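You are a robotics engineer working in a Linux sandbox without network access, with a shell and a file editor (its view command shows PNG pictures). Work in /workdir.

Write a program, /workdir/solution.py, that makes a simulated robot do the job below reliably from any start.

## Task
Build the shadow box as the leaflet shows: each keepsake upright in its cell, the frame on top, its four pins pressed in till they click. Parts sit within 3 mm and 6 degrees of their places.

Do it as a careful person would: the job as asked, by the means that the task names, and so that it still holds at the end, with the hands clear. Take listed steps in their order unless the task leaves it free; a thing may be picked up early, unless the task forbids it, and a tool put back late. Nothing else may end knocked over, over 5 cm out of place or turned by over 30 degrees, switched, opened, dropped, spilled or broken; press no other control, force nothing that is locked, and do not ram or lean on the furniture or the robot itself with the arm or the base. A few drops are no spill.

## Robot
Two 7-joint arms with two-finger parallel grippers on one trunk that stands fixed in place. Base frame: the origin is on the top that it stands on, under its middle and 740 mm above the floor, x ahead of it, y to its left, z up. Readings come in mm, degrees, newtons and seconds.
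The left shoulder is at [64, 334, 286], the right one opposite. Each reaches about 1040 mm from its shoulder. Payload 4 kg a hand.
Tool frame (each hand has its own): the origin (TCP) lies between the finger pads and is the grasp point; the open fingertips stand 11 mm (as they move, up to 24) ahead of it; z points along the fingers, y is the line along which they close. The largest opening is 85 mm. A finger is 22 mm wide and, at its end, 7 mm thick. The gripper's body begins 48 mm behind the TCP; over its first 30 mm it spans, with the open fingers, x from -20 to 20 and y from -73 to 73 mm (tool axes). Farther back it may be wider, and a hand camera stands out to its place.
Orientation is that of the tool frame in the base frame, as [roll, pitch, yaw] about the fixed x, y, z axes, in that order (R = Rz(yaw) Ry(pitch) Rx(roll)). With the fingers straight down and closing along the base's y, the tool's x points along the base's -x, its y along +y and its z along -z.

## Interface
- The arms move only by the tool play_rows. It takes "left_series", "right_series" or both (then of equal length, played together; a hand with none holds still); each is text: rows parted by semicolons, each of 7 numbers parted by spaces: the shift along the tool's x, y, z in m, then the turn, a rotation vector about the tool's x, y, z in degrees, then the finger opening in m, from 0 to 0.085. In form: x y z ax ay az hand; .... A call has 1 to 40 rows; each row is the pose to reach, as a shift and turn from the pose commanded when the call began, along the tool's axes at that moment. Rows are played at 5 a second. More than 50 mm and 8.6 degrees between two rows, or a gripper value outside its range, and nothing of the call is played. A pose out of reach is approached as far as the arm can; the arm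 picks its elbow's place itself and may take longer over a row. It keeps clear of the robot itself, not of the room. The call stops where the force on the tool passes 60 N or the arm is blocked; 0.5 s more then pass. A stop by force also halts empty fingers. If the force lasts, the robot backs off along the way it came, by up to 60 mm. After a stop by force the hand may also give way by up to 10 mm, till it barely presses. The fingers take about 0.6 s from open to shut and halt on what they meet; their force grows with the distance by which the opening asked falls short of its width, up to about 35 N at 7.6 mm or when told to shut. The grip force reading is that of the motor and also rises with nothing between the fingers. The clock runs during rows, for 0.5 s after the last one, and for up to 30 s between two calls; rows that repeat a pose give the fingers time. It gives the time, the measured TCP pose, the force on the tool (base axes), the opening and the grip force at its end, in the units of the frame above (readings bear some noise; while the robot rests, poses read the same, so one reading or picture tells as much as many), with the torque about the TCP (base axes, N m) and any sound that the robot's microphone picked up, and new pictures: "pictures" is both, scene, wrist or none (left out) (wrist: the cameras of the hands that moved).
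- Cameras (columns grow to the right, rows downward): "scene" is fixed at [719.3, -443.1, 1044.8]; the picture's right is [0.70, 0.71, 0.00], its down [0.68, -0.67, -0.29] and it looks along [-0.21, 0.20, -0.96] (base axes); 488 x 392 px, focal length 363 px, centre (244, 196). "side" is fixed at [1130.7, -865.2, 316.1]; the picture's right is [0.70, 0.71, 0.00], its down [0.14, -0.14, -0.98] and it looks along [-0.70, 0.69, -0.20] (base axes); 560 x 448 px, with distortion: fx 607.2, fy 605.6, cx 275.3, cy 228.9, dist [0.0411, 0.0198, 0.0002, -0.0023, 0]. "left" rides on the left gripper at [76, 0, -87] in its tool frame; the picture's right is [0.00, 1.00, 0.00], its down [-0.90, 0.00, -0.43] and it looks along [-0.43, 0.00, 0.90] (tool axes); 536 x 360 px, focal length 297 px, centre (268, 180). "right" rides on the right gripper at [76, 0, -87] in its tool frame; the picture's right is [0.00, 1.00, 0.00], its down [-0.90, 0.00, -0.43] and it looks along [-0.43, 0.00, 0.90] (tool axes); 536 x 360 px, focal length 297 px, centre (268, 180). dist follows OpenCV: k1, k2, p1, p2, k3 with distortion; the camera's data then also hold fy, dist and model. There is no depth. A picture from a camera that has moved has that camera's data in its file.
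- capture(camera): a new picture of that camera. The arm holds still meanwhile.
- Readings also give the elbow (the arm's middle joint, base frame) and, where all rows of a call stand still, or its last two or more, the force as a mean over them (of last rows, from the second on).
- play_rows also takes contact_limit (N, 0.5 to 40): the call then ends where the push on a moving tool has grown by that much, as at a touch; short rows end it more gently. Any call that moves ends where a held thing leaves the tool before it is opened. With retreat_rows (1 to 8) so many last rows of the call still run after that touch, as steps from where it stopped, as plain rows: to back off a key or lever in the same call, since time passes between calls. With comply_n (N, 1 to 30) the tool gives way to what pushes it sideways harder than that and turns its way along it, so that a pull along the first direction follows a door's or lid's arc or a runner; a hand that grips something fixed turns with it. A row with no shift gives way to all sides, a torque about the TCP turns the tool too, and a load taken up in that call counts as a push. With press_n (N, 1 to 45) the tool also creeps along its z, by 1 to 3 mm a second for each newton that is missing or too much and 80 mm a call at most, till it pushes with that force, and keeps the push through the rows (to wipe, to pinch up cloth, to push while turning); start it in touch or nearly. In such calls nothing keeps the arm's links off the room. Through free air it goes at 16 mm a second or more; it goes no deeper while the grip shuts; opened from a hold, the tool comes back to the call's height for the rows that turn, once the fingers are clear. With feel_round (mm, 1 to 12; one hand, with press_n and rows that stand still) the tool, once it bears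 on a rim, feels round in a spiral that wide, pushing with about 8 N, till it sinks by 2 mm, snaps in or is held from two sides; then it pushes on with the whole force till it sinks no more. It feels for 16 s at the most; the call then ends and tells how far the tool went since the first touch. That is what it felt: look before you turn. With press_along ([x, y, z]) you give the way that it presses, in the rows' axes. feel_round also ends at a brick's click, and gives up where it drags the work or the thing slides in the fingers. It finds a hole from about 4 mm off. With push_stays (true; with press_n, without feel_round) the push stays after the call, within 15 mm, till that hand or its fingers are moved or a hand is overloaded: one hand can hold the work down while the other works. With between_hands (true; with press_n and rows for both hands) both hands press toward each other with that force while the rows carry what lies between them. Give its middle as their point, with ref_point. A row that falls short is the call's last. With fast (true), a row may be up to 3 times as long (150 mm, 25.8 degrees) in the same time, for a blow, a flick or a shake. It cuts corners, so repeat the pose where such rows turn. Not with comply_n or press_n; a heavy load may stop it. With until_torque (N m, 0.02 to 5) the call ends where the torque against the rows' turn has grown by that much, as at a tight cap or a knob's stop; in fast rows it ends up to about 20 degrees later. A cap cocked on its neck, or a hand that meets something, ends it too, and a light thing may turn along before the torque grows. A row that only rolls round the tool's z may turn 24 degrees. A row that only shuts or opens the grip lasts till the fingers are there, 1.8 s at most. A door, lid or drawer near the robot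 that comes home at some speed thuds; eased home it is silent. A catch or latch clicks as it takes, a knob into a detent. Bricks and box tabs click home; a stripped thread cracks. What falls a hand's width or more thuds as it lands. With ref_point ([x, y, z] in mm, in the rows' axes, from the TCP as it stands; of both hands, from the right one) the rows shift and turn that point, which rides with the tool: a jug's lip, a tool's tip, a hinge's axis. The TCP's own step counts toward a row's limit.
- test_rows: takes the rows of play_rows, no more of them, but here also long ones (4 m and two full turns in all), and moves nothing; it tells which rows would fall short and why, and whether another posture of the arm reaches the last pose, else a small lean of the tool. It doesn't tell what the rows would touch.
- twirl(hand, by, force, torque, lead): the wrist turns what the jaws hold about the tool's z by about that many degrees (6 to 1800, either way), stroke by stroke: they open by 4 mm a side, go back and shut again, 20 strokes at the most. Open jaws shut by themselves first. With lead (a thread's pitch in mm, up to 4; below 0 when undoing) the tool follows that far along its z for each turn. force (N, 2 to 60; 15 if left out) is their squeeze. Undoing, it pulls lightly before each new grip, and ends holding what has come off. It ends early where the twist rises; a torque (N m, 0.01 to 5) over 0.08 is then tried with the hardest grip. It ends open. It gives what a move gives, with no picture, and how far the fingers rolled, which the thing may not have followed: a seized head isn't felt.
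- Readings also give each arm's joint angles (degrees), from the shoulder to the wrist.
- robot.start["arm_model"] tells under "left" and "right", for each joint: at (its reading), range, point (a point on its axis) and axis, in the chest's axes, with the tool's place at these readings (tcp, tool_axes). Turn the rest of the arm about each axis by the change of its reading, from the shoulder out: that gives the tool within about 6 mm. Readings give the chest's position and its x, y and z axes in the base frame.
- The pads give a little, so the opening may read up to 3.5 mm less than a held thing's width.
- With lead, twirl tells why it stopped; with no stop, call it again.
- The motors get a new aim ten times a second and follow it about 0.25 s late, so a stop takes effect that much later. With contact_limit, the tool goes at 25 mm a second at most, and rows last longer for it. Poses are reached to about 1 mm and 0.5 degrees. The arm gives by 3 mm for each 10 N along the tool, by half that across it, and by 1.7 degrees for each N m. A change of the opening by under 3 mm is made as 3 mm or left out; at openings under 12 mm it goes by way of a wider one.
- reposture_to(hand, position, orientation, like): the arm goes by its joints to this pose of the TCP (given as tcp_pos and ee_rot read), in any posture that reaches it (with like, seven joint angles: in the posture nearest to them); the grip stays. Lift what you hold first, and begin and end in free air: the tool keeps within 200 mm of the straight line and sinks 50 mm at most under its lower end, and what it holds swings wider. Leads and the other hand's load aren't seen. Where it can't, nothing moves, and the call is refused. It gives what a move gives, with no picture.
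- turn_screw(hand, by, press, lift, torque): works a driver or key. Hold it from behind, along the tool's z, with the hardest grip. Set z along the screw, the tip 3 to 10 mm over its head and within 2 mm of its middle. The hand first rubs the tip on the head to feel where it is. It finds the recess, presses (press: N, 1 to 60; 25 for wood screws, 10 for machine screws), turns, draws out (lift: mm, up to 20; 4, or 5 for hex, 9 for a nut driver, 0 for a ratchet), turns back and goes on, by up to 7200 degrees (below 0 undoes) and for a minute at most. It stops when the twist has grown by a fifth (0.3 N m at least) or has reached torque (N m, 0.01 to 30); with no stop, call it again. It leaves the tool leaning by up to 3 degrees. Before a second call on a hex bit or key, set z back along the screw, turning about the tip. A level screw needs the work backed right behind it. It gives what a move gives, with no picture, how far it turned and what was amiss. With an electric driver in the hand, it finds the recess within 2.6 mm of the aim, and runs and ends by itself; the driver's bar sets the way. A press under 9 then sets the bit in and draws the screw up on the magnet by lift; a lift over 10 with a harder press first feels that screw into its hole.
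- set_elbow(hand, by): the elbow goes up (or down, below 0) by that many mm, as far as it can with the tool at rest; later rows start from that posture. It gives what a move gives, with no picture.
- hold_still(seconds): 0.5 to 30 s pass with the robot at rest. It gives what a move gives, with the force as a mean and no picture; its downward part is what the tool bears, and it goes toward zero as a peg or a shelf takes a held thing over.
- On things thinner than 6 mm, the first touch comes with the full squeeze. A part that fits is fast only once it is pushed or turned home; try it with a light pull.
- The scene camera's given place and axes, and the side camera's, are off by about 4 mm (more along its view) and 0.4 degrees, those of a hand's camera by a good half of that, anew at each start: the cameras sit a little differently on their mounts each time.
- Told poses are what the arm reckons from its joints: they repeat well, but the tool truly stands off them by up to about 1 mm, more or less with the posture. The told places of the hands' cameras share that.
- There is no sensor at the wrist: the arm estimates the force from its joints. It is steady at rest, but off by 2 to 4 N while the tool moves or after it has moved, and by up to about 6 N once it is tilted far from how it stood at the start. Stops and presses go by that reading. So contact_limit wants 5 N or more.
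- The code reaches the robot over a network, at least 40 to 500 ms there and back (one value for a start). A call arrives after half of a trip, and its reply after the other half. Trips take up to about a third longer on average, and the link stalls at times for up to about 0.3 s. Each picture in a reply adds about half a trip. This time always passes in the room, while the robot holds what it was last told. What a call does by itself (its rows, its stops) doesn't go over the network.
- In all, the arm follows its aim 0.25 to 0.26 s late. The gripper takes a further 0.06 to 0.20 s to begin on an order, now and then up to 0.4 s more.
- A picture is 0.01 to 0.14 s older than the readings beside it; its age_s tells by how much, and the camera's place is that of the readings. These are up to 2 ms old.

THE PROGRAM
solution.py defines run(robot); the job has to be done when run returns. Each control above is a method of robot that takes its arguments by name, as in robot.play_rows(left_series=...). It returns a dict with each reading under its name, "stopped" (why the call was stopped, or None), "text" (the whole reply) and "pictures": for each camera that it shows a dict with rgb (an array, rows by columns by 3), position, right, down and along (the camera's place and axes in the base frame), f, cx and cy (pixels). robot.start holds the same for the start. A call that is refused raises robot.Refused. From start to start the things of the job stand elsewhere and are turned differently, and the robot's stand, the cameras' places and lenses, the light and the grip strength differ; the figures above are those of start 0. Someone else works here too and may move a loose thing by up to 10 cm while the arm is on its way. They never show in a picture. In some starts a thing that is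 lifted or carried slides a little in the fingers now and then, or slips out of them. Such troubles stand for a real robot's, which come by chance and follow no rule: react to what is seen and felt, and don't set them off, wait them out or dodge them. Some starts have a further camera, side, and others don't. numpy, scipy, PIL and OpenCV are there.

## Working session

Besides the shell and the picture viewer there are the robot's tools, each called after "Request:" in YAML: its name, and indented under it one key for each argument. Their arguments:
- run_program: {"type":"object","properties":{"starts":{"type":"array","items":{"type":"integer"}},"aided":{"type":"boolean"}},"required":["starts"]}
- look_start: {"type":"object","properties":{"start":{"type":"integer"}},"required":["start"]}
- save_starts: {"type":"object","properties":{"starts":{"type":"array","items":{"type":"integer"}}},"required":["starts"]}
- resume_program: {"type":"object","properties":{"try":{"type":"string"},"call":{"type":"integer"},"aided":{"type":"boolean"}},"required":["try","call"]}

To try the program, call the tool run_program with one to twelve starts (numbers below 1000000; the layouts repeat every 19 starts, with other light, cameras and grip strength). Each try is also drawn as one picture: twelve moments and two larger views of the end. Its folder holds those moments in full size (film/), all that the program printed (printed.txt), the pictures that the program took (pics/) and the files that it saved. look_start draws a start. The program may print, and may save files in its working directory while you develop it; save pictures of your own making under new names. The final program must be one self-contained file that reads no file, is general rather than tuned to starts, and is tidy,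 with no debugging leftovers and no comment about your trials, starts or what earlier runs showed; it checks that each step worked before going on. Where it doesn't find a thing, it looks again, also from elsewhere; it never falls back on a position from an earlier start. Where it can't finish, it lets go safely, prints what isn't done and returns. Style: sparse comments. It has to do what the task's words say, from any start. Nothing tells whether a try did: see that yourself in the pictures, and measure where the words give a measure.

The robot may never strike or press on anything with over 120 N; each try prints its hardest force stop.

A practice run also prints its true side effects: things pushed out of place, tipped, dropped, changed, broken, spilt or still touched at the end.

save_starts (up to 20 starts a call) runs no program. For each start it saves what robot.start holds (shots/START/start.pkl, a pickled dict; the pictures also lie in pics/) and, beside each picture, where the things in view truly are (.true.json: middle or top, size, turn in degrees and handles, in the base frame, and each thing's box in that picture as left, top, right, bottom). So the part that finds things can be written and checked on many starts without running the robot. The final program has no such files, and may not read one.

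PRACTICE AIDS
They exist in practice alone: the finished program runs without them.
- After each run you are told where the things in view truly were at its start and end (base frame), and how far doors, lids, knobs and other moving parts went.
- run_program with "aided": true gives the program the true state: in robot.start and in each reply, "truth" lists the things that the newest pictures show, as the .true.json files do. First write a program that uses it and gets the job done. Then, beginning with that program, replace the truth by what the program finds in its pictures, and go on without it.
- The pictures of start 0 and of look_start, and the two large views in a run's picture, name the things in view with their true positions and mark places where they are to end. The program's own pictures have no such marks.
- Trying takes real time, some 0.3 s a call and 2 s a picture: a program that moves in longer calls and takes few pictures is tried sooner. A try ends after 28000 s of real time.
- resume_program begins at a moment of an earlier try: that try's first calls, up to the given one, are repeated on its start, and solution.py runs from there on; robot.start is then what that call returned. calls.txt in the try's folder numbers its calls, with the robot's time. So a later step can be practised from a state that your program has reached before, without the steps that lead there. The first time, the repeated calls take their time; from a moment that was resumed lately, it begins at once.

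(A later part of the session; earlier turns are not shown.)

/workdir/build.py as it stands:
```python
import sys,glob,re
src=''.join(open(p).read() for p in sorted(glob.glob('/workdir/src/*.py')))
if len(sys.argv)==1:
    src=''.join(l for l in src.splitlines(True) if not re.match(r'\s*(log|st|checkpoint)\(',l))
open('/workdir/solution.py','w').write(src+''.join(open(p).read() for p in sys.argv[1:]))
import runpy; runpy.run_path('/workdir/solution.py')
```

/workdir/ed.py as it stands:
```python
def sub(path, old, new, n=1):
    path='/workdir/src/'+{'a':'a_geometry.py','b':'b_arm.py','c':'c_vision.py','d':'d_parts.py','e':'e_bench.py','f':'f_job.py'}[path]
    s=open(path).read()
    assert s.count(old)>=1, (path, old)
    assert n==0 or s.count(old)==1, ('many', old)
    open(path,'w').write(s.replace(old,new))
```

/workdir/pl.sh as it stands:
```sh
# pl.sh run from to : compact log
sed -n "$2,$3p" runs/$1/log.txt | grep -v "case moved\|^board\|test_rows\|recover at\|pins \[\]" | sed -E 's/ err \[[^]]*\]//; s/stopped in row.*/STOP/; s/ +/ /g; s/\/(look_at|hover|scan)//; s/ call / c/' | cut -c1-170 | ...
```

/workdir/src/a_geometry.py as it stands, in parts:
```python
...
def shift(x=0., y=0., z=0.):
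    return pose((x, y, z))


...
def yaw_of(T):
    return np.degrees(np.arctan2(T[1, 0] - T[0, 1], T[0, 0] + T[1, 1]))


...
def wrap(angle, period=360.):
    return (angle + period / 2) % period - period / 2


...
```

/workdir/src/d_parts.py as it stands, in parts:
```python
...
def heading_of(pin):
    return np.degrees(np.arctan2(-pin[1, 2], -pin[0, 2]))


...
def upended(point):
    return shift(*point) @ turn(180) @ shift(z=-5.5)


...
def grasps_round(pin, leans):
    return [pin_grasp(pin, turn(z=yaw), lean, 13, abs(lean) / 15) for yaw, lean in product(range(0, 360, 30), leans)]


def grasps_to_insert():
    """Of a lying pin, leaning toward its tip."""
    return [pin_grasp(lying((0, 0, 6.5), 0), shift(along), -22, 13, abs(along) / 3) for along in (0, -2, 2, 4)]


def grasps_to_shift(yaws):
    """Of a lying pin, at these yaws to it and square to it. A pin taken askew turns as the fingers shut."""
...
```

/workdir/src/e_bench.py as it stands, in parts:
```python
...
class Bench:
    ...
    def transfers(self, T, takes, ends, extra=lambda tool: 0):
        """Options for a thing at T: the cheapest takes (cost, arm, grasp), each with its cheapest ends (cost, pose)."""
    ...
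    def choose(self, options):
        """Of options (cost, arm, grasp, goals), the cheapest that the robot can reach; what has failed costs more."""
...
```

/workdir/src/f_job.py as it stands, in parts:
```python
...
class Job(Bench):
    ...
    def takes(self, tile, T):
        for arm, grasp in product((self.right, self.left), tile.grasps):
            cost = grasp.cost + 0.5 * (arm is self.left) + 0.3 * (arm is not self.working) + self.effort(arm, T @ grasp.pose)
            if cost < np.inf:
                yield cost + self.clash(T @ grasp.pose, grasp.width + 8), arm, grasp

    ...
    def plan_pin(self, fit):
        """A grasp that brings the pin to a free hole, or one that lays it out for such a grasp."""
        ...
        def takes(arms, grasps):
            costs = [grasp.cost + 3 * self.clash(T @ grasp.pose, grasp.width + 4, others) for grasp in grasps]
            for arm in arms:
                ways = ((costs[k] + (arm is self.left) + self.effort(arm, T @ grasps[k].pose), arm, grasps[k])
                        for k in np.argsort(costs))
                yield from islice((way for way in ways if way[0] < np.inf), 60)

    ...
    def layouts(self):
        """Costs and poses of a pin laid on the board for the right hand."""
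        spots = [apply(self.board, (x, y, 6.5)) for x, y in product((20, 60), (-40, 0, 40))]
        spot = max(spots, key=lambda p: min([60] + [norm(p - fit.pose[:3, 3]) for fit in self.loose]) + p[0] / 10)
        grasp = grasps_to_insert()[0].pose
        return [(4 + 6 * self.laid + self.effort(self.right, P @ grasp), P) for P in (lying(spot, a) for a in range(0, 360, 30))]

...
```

```bash
cd /workdir; sed -n 215,414p src/d_parts.py
```

```text
    """A tile with one corner dipped, shifted toward the cell's outer corner and so high over the dividers."""
    x, y = np.where(cell[:2, 3] < 0, -1, 1)
    corner = shift(27 * x, 23 * y, -2.5)
    return (at_height(cell, WALL - RIM + 2.5 + height) @ shift(x * toward, y * toward)
            @ corner @ turn(-y * tilt, x * tilt) @ inv(corner))


class Board(Part):
    """The board that the tiles come on, with the bar for the pins; origin in the middle of its top."""
    body = prism(rectangle(250, 284), -BOARD_TOP, 0)
    tone = Case.tone

    def outline(self, eye, reach):
        return silhouette(self.body, eye, 6)


class Frame(Painted):
    """Origin in the middle of the top face. Under the rails, a lip of 3 mm fits into the case."""
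    colour, give = (88, 50, 33), [2, 2, 1, 2, 2, 1]
    rails = [(0, 79, 198, 16), (0, -79, 198, 16), (91, 0, 16, 174), (-91, 0, 16, 174)]
    bodies = [prism(rectangle(width, height, x, y), -12, 0) for x, y, width, height in rails]
    holes = np.vstack([edges_of(disc(2.65, x, y, 12), 0, 9, -1) for x, y in HOLES])

    def __init__(self):
        self.grasps = [Grasp(turn(z=90 * k) @ shift(0, 91 if k % 2 else 79, -8) @ turn(z=flip) @ shift(-12)
                             @ pointing(0, 18) @ shift(z=-fingertip(16)), 16, k % 2)
                       for k, flip in product(range(4), (0, 180))]
        self.probes = [(self.colour, side) for side in np.array_split(edges_of(rectangle(183, 159), 0, 4)[:, :3], 8)]

    def outline(self, eye, reach):
        edges = silhouette(np.vstack(self.bodies), eye, 4)
        return np.vstack([edges, self.holes]) if reach < 4 else edges

    def match(self, view, guess, slack):
        """Level, unless a tilt suits the picture clearly better."""
        level = Fit(self, [view], levelled(guess, guess[2, 3]), np.multiply(slack, [1, 1, 1, .1, .1, 1]))
        fit = max(level, Fit(self, [view], guess, slack), key=lambda f: f.count * (1.1 if f is level else 1))
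        fit.score = fit.share * self.likeness([view], fit.pose) * min(1, fit.count / 80)
        return fit

    def near(self, view, guess):
        """The best match round a guess; the case's edges lie close beside the frame's."""
        fits = [self.match(view, guess @ shift(x, y), [3, 3, 2, 1.5, 1.5, 2]) for x, y in [(0, 0), *disc(5, sides=8)]]
        return max(fits, key=lambda f: f.score)

    def spot(self, view, box, levels):
        guesses = [T for z in levels for T in search(self, [view], box, z, 3., range(0, 180, 2))]
        return max((self.match(view, T, [6, 6, 3, 1, 1, 4]) for T in guesses), key=lambda f: f.score)


class Hole(Painted):
    """One of the frame's holes."""
    colour = Frame.colour

    def outline(self, eye, reach):
        return edges_of(disc(2.65), 0, 9, -1)


def lathed(*rings):
    return np.vstack([lifted(disc(radius, sides=20), z) for radius, z in rings])


class Pin(Part):
    """Origin under the middle of the head, z toward its dome. Of a standing pin only the head shows."""
    contrast, give = 5., [.7, .4, .5, 1, 2, .1]
    slides = [shift(0.8 * s, 0, 18 + 0.6 * s) @ turn(y=a) @ shift(z=-18) for s, a in product((0, -4, 4), (0, -12, 12))]
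    head = lathed((6.5, 0), (6.5, 9.5), (5.2, 11), (2.5, 12))
    shaft = lathed((1.9, 0), (1.9, -16), (1.3, -18), (0.5, -19))

    def __init__(self, standing):
        self.standing = standing
        self.bodies = [self.head] if standing else [self.head, self.shaft]

    def outline(self, eye, reach):
        head = silhouette(self.head, eye, 1.5)
        if self.standing:
            return head
        return np.vstack([beside(head, self.shaft, eye), beside(silhouette(self.shaft, eye, 0.8), self.head, eye)])

    def tone(self, rgb):
        return np.minimum(0.55 * rgb[..., 1] - rgb[..., 2], 18)

    def overlap(self, view, brass, T):
        """How well the pin at this pose covers the brass that shows round it."""
        drawn, near = np.zeros((2, *brass.shape), np.uint8)
        for body in self.bodies:
            cv2.fillConvexPoly(drawn, np.int32(16 * cv2.convexHull(np.float32(view.project(apply(T, body))))), 1, shift=4)
        cv2.fillConvexPoly(near, view.hull(T[:3, 3] + prism(disc(20), -6, 6)), 1)
        return (drawn & brass).sum() / max(((drawn & view.free) | (near & brass)).sum(), 1)


def heading_of(pin):
    return np.degrees(np.arctan2(-pin[1, 2], -pin[0, 2]))


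def lying(point, heading):
    """Pose of a pin with the middle of its head at the point and its tip toward the heading; x is up."""
    return flat(*point, heading) @ turn(y=-90) @ shift(z=-5.5)


def upended(point):
    return shift(*point) @ turn(180) @ shift(z=-5.5)


def pin_grasp(pin, place, lean, width, cost):
    """The fingertips just over a place on the ground, where the pin has this pose."""
    tips = raised(place, 0.4 + 8 * abs(np.sin(np.radians(lean))))
    return Grasp(inv(pin) @ tips @ pointing(0, lean) @ shift(z=-fingertip(width)), width, cost)


def grasps_round(pin, leans):
    return [pin_grasp(pin, turn(z=yaw), lean, 13, abs(lean) / 15) for yaw, lean in product(range(0, 360, 30), leans)]


def grasps_to_insert():
    """Of a lying pin, leaning toward its tip."""
    return [pin_grasp(lying((0, 0, 6.5), 0), shift(along), -22, 13, abs(along) / 3) for along in (0, -2, 2, 4)]


def grasps_to_shift(yaws):
    """Of a lying pin, at these yaws to it and square to it. A pin taken askew turns as the fingers shut."""
    pin, grasps = lying((0, 0, 6.5), 0), []
    for yaw, quarter in product([0, 25, -25, *yaws], range(0, 360, 90)):
        span = apply(turn(z=-yaw - quarter) @ pin, np.vstack(LYING.bodies))[:, 1]
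        width, askew = np.ptp(span), min(3, abs(wrap(yaw, 90)) / 8)
        for aside, lean in product((0, 3, -3, 6, -6) + (8, -8) * int(width < 24), range(-30, 31, 10)):
            place = turn(z=yaw + quarter) @ shift(aside, span.min() + width / 2)
            grasps.append(pin_grasp(pin, place, lean, width, (width - 13) / 6 + askew + abs(aside) / 4 + abs(lean) / 10))
    return grasps


def on_leaflet(point):
    return point[0] > 330 and point[1] > 70


def brass_in(view):
    brass = np.uint8(LYING.tone(view.rgb * view.gain) > 6)
    return cv2.morphologyEx(brass, cv2.MORPH_CLOSE, np.ones((3, 3))) & view.free


def pins_in(view, box, level):
    """Fits of the pins that show in the box, the best first; level gives the height of what is under a point."""
    brass = brass_in(view)
    depth = cv2.distanceTransform(brass, cv2.DIST_L2, 5)
    blobs, count = label(brass)
    found = []
    for row, column in maximum_position(cv2.GaussianBlur(depth, (0, 0), 1.5), blobs, range(1, count + 1)):
        uv = np.array([column, row])
        low, high = view.point_at(uv, level(view.point_at(uv, 12)) + 6.5), view.point_at(uv, BAR_TOP + 6)
        radius = depth[row, column] * apply(inv(view.pose), low)[2] / view.f
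        if not (2.8 < radius < 11 and box[0] < low[0] < box[1] and box[2] < low[1] < box[3]) or on_leaflet(low):
            continue
        guess = max((lying(low, heading) for heading in range(0, 360, 15)), key=lambda T: LYING.overlap(view, brass, T))
        ways, fits = [("lying", LYING, guess), ("upended", LYING, upended(low))], []
        if abs(level(high) - BAR_TOP) < 1:
            ways.append(("standing", STANDING, shift(*high[:2], BAR_TOP)))
        for stance, pin, T in ways:
            fit = Fit(pin, [view], T, [.3, 3, 3, 10, 1, .1] if stance == "lying" else [3, 3, .3, .1, .1, .1], (4, 3, 2, 2))
            fit.stance, fit.part = stance, pin
            fit.score = pin.overlap(view, brass, fit.pose) - 0.06 * (stance == "upended")
            fits.append(fit)
        found.append(max(fits, key=lambda f: f.score))
    return sorted((fit for fit in found if fit.score > 0.4), key=lambda f: -f.score)


def star_point(k):
    a = np.radians(90 + 72 * k + np.array([-25, 0, 25]))
    return np.c_[np.cos(a), np.sin(a)] * [[8], [15], [8]]


WHITE, RED, BLACK = (185, 172, 158), (135, 32, 28), (22, 19, 17)
TILES = [
    Tile("lighthouse", (34, 48, 90), 19.5, [(0, 0, -8, 19, 1), (90, 0, -0.3, 39.5, 4)], [(-9.5, -20), (9.5, -20), (7.7, 10), (0, 19.5), (-7.7, 10)],
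         [(WHITE, 18.5, rectangle(8, 6, 0, -16.5)), (RED, 18, rectangle(8, 6, 0, -9.5)),
          (WHITE, 17.3, rectangle(8, 6, 0, -2.4)), (RED, 16.7, rectangle(8, 6, 0, 5)),
          (BLACK, 14, rectangle(5, 6, 0, 13))], squeeze=1.6),
    Tile("star", (84, 51, 94), 15.5, [(0, 0, 3, 28.5, 7), (90, 0, 1.4, 27.1, 7)], [star_point(k)[1] for k in range(5)],
         [((205, 160, 40), 15.5, star_point(k)) for k in range(5)], squeeze=2.2),
    Tile("boat", (31, 79, 72), 16.5, [(0, 0, -6, 25.6, 8), (90, -1.5, 0.4, 33.3, 8)], [(-9, -16.3), (9, -16.3), (12.8, -8), (-2.8, 17), (-12.8, -8)],
         [(WHITE, 16.5, [(-10, -8), (11, -8), (-2.8, 17)]), ((58, 35, 23), 16.5, rectangle(18, 8, 0, -12))]),
    Tile("compass", (31, 29, 26), 14.5, [(0, 0, 0, 26, 6), (90, 0, 2.5, 31, 3.5)], np.vstack([disc(13), rectangle(6, 5, 0, 15.5)]),
         [((205, 192, 165), 14.5, rectangle(4, 9, -6, 0)), ((205, 192, 165), 14.5, rectangle(4, 9, 6, 0)),
          ((150, 28, 24), 14.5, [(-2.8, 0.3), (2.8, 0.3), (0, 8)]), ((105, 63, 7), 10, rectangle(5, 5, 0, 15.7)),
          ((32, 40, 62), 14.5, [(2.8, -0.3), (-2.8, -0.3), (0, -8)])]),
    Tile("heart", (195, 103, 116), 16.5, [(0, 0, 3, 26, 8), (90, 0, -1, 26, 8)],
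         [(0, -14), (13, 2), (12, 9), (7, 12), (-7, 12), (-12, 9), (-13, 2)],
         [((165, 42, 38), 16.5, polygon) for polygon in (disc(3, 9, 8), disc(3, -9, 8), [(0, -14), (4, -8), (-4, -8)])]),
    Tile("bottle", (161, 122, 29), 18.5, [(0, 0, -4, 18, 1), (90, 0, -0.5, 39, 4)], [(-9, -20), (9, -20), (9, 4), (4.3, 19), (-4.3, 19), (-9, 4)],
         [((42, 76, 46), 17, rectangle(10, 20, 0, -8)), ((131, 88, 47), 13, rectangle(6, 4.5, 0, 16.5)),
          ((42, 76, 46), 17, rectangle(10, 5, 0, -16))]),
    Tile("house", (42, 73, 30), 17.5, [(0, 0, 1, 26, 8), (90, 0, 0.3, 30.7, 8)], [(-10, -15), (10, -15), (13, 3), (0, 15.7), (-13, 3)],
         [(RED, 17.5, [(-13, 3), (13, 3), (0, 15.7)]), (WHITE, 17.5, rectangle(20, 7, 0, -0.5)),
          ((40, 56, 106), 17.5, rectangle(5.5, 11, 0, -9.5))]),
    Tile("photo", (142, 59, 21), 15.5, [(90, 0, 0, 24, 7), (0, 0, 0, 38, 7)], rectangle(38, 24),
         [((50, 78, 40), 15.5, rectangle(34, 4, 0, -8.7)), ((85, 112, 140), 15.5, rectangle(18, 4.5, 7, 8)),
          ((58, 60, 66), 15.5, rectangle(22, 5, 0, -4.5))]),
    Spool("spool", (190, 172, 158), 21.5, [(0, 0, 0, 24, 1), (90, 0, 0, 24, 1)], disc(12),
          [((205, 172, 123), 21.5, disc(4.5, x, y)) for x, y in disc(7, sides=4)], squeeze=2.),
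]
CASE, BOARD, RACK, FRAME, HOLE, LYING, STANDING = Case(), Board(), Rack(), Frame(), Hole(), Pin(False), Pin(True)
```

```bash
cd /workdir; ./pl.sh 065_start79 450 490; echo; echo ======82; ./pl.sh 065_start82 280 360
```

```text
 pressed 5.6 at [ 592.8 -309.9 88.9] F [-2.1 -0.9 9. ] w 0.00 
 pressed 5.0 at [ 592.5 -309.5 88.3] F [-2.1 -1. 11.6] w 0.00 
 pressed 3.9 at [ 592.7 -309.3 87.2] F [-2.8 -1.3 15.8] w 0.00 
 pressed -0.5 at [ 592.3 -309.5 82.8] F [-0.9 -0.8 14.2] w 0.00 ['heard: snap']
 cp 1 c649
STEP a pin 1186.70
 plan left 11.11 6.11 30.88
 #101 look_at_pin l c655 close [('lying', 229.0, -72.0, 14.5, -172, 0.9)]
 plan left 10.46 5.46 31.13
 #102 take_pin l c659 two views [-0.61 0. -0.13 -0.22 -2.53 -0. ] 0.85
 gripped at [226.2 -77.3 31.7] F [1.2 1.3 4.9] w 31.10 
 laid at [ 298.4 -219.6 33.1] F [-0.2 1.4 3.2] w 31.10 
 plan right 0.96 0.00 13
 #103 look_at_pin r c674 close [('lying', 302.9, -212.0, 14.5, -178, 0.9)]
 plan right 1.05 0.00 13
 #104 take_pin r c681 two views [-0.23 -0.03 -0.05 -0.37 -4.64 -0. ] 0.84
 gripped at [ 317.7 -211.1 34.6] F [-0.7 -0.8 4.9] w 12.90 
 elbow right [-45.8 42.8 -50.1 115.8 2.1 50.4 40.1]
 elbow right [-58.7 64.9 -35.1 100.8 -24.3 69.9 142. ]
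 #105 insert_pin r c691 in hand [ 0.13 0.65 -0.4 0.17 3.44 0. ] 0.79 29.09 12.90
 hole [ 0.11 -0.81] 1.00 9.00
 peck 5.7 at [ 408.1 -313.1 75.8] F [-0.6 -1.6 0. ] w 12.90 
 in 11.4 at [ 408.1 -313.4 70.1] F [-0.7 -2.9 5.9] w 12.90 
 elbow right [ 42. 30.2 56.7 121.5 -40.2 50.2 -86.6]
 #106 press_pin r c703 pressed 6.0 at [ 406.4 -293.6 89.9] F [-0.8 -2.1 6.3] w 0.00 
 pressed 5.5 at [ 407.4 -294.2 89.4] F [ 0.5 -1.2 5.4] w 0.00 
 pressed 5.2 at [ 407.7 -292.8 89.1] F [-0.6 -1.8 10.3] w 0.00 
 pressed 3.7 at [ 407.4 -293.8 87.6] F [-0.8 -2.4 15.8] w 0.00 
 pressed 0.1 at [ 407.1 -294.1 84. ] F [ 0.5 -1.6 13.5] w 0.00 ['heard: snap']
 cp 0 c710

======82
 #68 inspect r c388 rests [ 0. 0. 0. 0. 0. -0.] 0.98
 cp 5 c388
STEP the frame 720.90
 #69 find_frame r c392frame [ 786.9 -122.8 26.2 0.5 0.1] 0.87
 #70 find_frame r c394frame [ 786.6 -122.2 26. 0.6 0.1] 0.88
 plan right 0.52 0 16
 #71 take_frame r c397 gripped at [790. -42.8 41.6] F [-0.3 0. 0.8] w 15.90 
 #72 fit_frame r c403 in hand [-2.3 0.96 0.17 -1.5 -0.62 -0.54] 0.89 48.00 15.90
 down at [ 577.2 -118.6 65.4] F [0.1 1.9 2.4] w 15.90 
 #73 fit_frame r c409 frame on [ 2.43 0.41 12.95 -0.07 -0.47 0.06] 0.87 [47.88 49.4 49.22 47.7 ]
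SETBACK the frame it does not sit in the case 
STEP the frame 762.10
 #74 find_frame r c414frame [ 575. -197.8 48.3 2.6 0. ] 0.88
 #75 find_frame r c416frame [ 576.1 -197.9 48.6 2.6 0.5] 0.88
 plan right 0.01 0 16
 #76 take_frame r c419 gripped at [ 577.3 -118.2 64.3] F [-2.9 -0.6 3.7] w 15.90 
 #77 fit_frame r c425 in hand [-2.88 0.85 0.15 -0.93 -0.68 -0.5 ] 0.89 48.00 15.90
 down at [ 579. -119.5 65.5] F [0.2 1.8 2.8] w 15.90 
 #78 fit_frame r c431 frame on [ 3.65 -1.57 13.74 -0.4 -0.42 0.65] 0.84 [49.42 50.75 49.63 48.3 ]
SETBACK the frame it does not sit in the case 
STEP the frame 800.90
 #79 find_frame r c436frame [ 577. -199.6 49.7 2.6 0. ] 0.86
 #80 find_frame r c438frame [ 578.1 -199.4 49.5 2.9 0.6] 0.85
 plan right 0.89 0 16
 #81 take_frame r c441 gripped at [ 586.3 -277.6 66.5] F [-1.2 0.8 -1.5] w 15.90 
 #82 fit_frame r c447 in hand [-2.6 0.32 0.08 0.83 -1.01 0.05] 0.89 42.50 15.90
 down at [ 585. -276.6 63.6] F [-2.4 -0.9 1.3] w 15.90 
 #83 fit_frame r c453 frame on [ 2.75 -1.15 11.59 -0.01 0. -0.07] 0.90 [46.79 46.72 46.68 46.74]
 cp 4 c453
STEP a pin 833.70
 #84 pin_views r c456pins [('lying', 229.0, -49.0, 38.0, 54, 0.7), ('lying', 347.0, -77.0, 14.0, -1, 0.69), ('lying', 388.0, -27.0, 7.0, -162, 0.61), ('lying', 189.0, -64.0, 14.0, 110, 0.55)]
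 plan right 4.22 0.00 13.00
 #85 look_at_pin r c459 close [('standing', 223.7, -52.6, 31.0, -4, 0.89)]
 plan right 0.00 0.00 13
 #86 take_pin r c463 two views [-0.12 0.1 -0.73 0.02 -0.02 0. ] 0.82
 gripped at [223.6 -52. 56.7] F [-0.3 1.1 -0.5] w 12.80 
 #87 insert_pin r c470 in hand [-1.58 -0.88 0.86 -0.92 20.74 0.12] 0.44 23.55 12.80
 hole [0. 0.] 0.00 0.00
 #88 regain_case r c472 by the joints right [26.1 52.5 6.8 47.9 1.4 95.9 20.3]
SETBACK a pin the right hand did not get where it was sent 
STEP a pin 894.60
 #89 pin_views r c486pins [('lying', 347.0, -78.0, 14.0, 1, 0.77), ('lying', 228.0, -48.0, 38.0, 61, 0.76), ('lying', 387.0, -27.0, 7.0, -162, 0.65), ('lying', 188.0, -63.0, 15.0, 111, 0.44)]
 plan right 7.00 3.00 31.00
 #90 look_at_pin r c489 close [('lying', 346.5, -77.6, 14.3, -3, 0.89)]
 plan right 7.37 3.37 31.11
 #91 take_pin r c493 two views [-0.71 0.11 0.09 -0.53 -1.84 0. ] 0.88
```

```bash
cd /workdir; ./pl.sh 065_start82 360 380;echo ...; ./pl.sh 065_start82 436 510 | grep -v pressed; echo ====74;  ./pl.sh 065_start74 140 180
```

```text
 two views [-0.71 0.11 0.09 -0.53 -1.84 0. ] 0.88
 gripped at [350.2 -76.2 31.5] F [0. 1.6 2.2] w 30.70 
 laid at [ 349.9 -135.9 32.1] F [0. 1. 1.6] w 30.70 
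 plan right 3.08 0.00 13
 elbow right [ 70.6 42.2 38.4 112.7 -26. 41.7 -107.8]
...
 cp 2 c602
STEP a pin 1076.70
 plan right 10.49 6.49 30.58
 elbow right [ 82.4 37.6 42.5 119. -36.3 29.4 -16.1]
 #100 look_at_pin r c607 close [('lying', 386.4, -25.4, 6.4, -157, 0.81)]
 plan right 9.41 0.67 13
 #101 take_pin r c611 two views [-0.44 0.02 0.22 -0.61 4.26 -0. ] 0.00
SETBACK a pin it is no longer where it was 
STEP a pin 1095.90
 #102 pin_views r c617pins [('upended', 392.0, 11.0, 12.0, -91, 0.43), ('lying', 191.0, -60.0, 14.0, 90, 0.43)]
 plan right 5.33 1.33 13
 #103 look_at_pin r c621 close [('lying', 386.4, 10.5, 6.3, 179, 0.79)]
 plan right 0.45 0.00 13
 #104 take_pin r c625 two views [-0.28 0.04 -0.02 0.15 -0.45 0. ] 0.61
 gripped at [401.2 9.8 27. ] F [-1.4 -2. 4.3] w 12.80 
 elbow right [-36.4 82. -45.4 46. -19.8 85.5 113.8]
 #105 insert_pin r c634 in hand [ 0.81 0.26 -0.56 0.83 5.64 -0. ] 0.68 29.35 12.80
 hole [1.07 1.42] 1.00 12.00
 peck 4.5 at [ 672.6 -294.5 77.9] F [ 0.1 -1. 5. ] w 12.80 
 in 10.9 at [ 672.5 -295. 71.5] F [-0.7 -1.8 6.1] w 12.80 
 cp 1 c653
STEP a pin 1169.70
 plan left 7.00 2.00 13.00
 #107 look_at_pin l c661 close [('lying', 190.0, -53.2, 14.5, -95, 0.85)]
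 plan left 9.40 4.40 31.14
 #108 take_pin l c666 two views [-0.31 -0.05 0.09 -2.22 4.37 0. ] 0.76
 in the way at [187.4 -56.5 53.9] F [-0.5 -1.8 0.8] w 36.50 STOP
SETBACK a pin something is in the way of the fingers 
STEP a pin 1204.10
 #109 pin_views r c676pins [('lying', 189.0, -59.0, 15.0, 81, 0.5)]
 plan left 6.50 1.50 13.00
 #110 look_at_pin l c683 close [('lying', 190.1, -53.0, 14.5, -96, 0.86)]
 plan left 9.50 4.50 31.00
 #111 take_pin l c687 two views [ 0.88 -0.05 -0.24 -2.06 1.05 0. ] 0.84
 gripped at [183.9 -55.7 32.9] F [ 0.8 -0.9 1. ] w 30.70 
 laid at [ 361.3 -199.4 32.6] F [ 0.5 -2.9 1.4] w 30.70 
 plan right 0.46 0.00 13
 #112 look_at_pin r c705 close [('lying', 359.9, -204.7, 14.4, 121, 0.91)]
 plan right 1.15 0.00 13
 #113 take_pin r c708 two views [-0.25 -0.06 -0.08 -0.29 2.5 0. ] 0.89
 gripped at [ 367.7 -217.6 34.5] F [ 0. -0.1 4.7] w 12.80 
====74
 entered at [ 499.3 -134.5 58.5] F [ 0.9 -0.2 0.2] w 28.40 
 down 10, short by 0.5 at [ 499.8 -133.7 49.8] F [1.6 0.3 1.8] w 28.40 
 #38 inspect r c208 rests [ -0. -2.73 9.83 -26. 0. 0. ] 0.83
 #39 bring_near r c212 relay 15.10 14.82 [[334.0, -97.0, 8.0], [269.0, -184.0, 8.0], [238.0, -210.0, 8.0], [209.0, -181.0, 8.0]]
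 plan right 15.10 1.00 28.50
 #40 see_tile r c216 seen [ 499.6 -145.7 17.3 -2.5 49.1] 0.53
 plan right 23.38 1.00 28.50
 #41 see_tile r c219 seen [ 498.4 -142.1 22.7 0.6 34.1] 0.48
 plan right 13.34 1.00 28.50
 #42 see_tile r c222 seen [ 498.7 -143.7 20. -0.3 41.3] 0.62
 plan right 17.17 1.00 28.50
 #43 see_tile r c225 seen [ 498.1 -142.1 21.3 0.4 34.1] 0.45
 plan right 14.65 1.00 28.50
 #44 see_tile r c228 seen [ 498.2 -140.8 24.2 1.6 27.2] 0.47
SETBACK the star its place cannot be made out 
STEP the star 425.90
 located None 0
 #45 look_at_case r c232 #46 inspect r c234 rests [ -0. -2.73 9.83 -26. 0. -0. ] 0.79
 #47 bring_near r c238 relay 16.10 14.82 [[335.0, -97.0, 8.0], [270.0, -184.0, 8.0], [238.0, -210.0, 8.0], [210.0, -181.0, 8.0]]
 plan right 14.82 1.00 28.50
 #48 see_tile r c242 seen [ 497.5 -140.7 23.5 2.7 34.3] 0.34
 plan right 13.55 2.25 28.50
 #49 see_tile r c245 seen [ 498.7 -145.5 18.3 0.1 50. ] 0.48
```

```bash
cd /workdir; cat > e25.py <<'EOF'
from ed import sub
sub('f', '''            fit = self.loose.pop(0)
            self.false.append(fit.pose)
            self.plan_pin(fit)
''', '''            easy = (fit for fit in self.loose if any(way[0] < 13 for way in self.ways_with_pin(fit)))
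            fit = next(easy, self.loose[0])
            self.loose.remove(fit)
            self.false.append(fit.pose)
            self.choose(self.ways_with_pin(fit))
''')
sub('f', '''    def plan_pin(self, fit):
        """A grasp that brings the pin to a free hole, or one that lays it out for such a grasp."""''',
'''    def ways_with_pin(self, fit):
        """Grasps that bring the pin to a free hole, or that lay it out for such a grasp."""''')
sub('f', '''            options = self.transfers(T, takes(both, grasps_round(shift(z=-1.1), (0, -10, -20, 10))), holes, self.awkward)
        elif fit.stance == "upended":
''', '''            return self.transfers(T, takes(both, grasps_round(shift(z=-1.1), (0, -10, -20, 10))), holes, self.awkward)
        if fit.stance == "upended":
''')
sub('f', '''            options = self.transfers(T, takes(both, grasps_round(upended((0, 0, 6.5)), (20, -20))), toppling)
        else:
            yaws = [wrap(yaw_of(P) - heading_of(T), 90) for P in (self.board, self.case)]
            options = (self.transfers(T, takes(both[:1], grasps_to_insert()), holes, self.awkward)
                       + self.transfers(T, takes(both, grasps_to_shift(yaws)), self.layouts()))
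        return self.choose(options)
''', '''            return self.transfers(T, takes(both, grasps_round(upended((0, 0, 6.5)), (20, -20))), toppling)
        yaws = [wrap(yaw_of(P) - heading_of(T), 90) for P in (self.board, self.case)]
        return (self.transfers(T, takes(both[:1], grasps_to_insert()), holes, self.awkward)
                + self.transfers(T, takes(both, grasps_to_shift(yaws)), self.layouts()))
''')
sub('f', "grasp, goals = self.plan_pin(fit)", "grasp, goals = self.choose(self.ways_with_pin(fit))")
sub('f', "failures < 6", "failures < 8")
EOF
python3 e25.py; grep -n "class Fit" -A12 src/c_vision.py | head -30; grep -n "plan_pin" src/*.py; python3 build.py dev.py
```

```text
185:class Fit:
186-    """Pose of a part that best matches its edges in the views; slack is how far each axis may give."""
187-
188-    def __init__(self, part, views, guess, slack, reaches=(8, 4, 2, 2)):
189-        T, stiffness = guess, np.diag(1 / np.square(slack))
190-        for reach in reaches:
191-            marks = [Marks(view, part, T, reach) for view in views]
192-            strength = np.concatenate([m.strength for m in marks])
193-            for _ in range(4):
194-                error, J = (np.concatenate(x) for x in zip(*(m.errors(T)[:2] for m in marks)))
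195-                weighted = J.T * robust(error, strength, reach)
196-                H = weighted @ J + stiffness
197-                T = T @ step(np.linalg.solve(H, stiffness @ between(T, guess) - weighted @ error))
```

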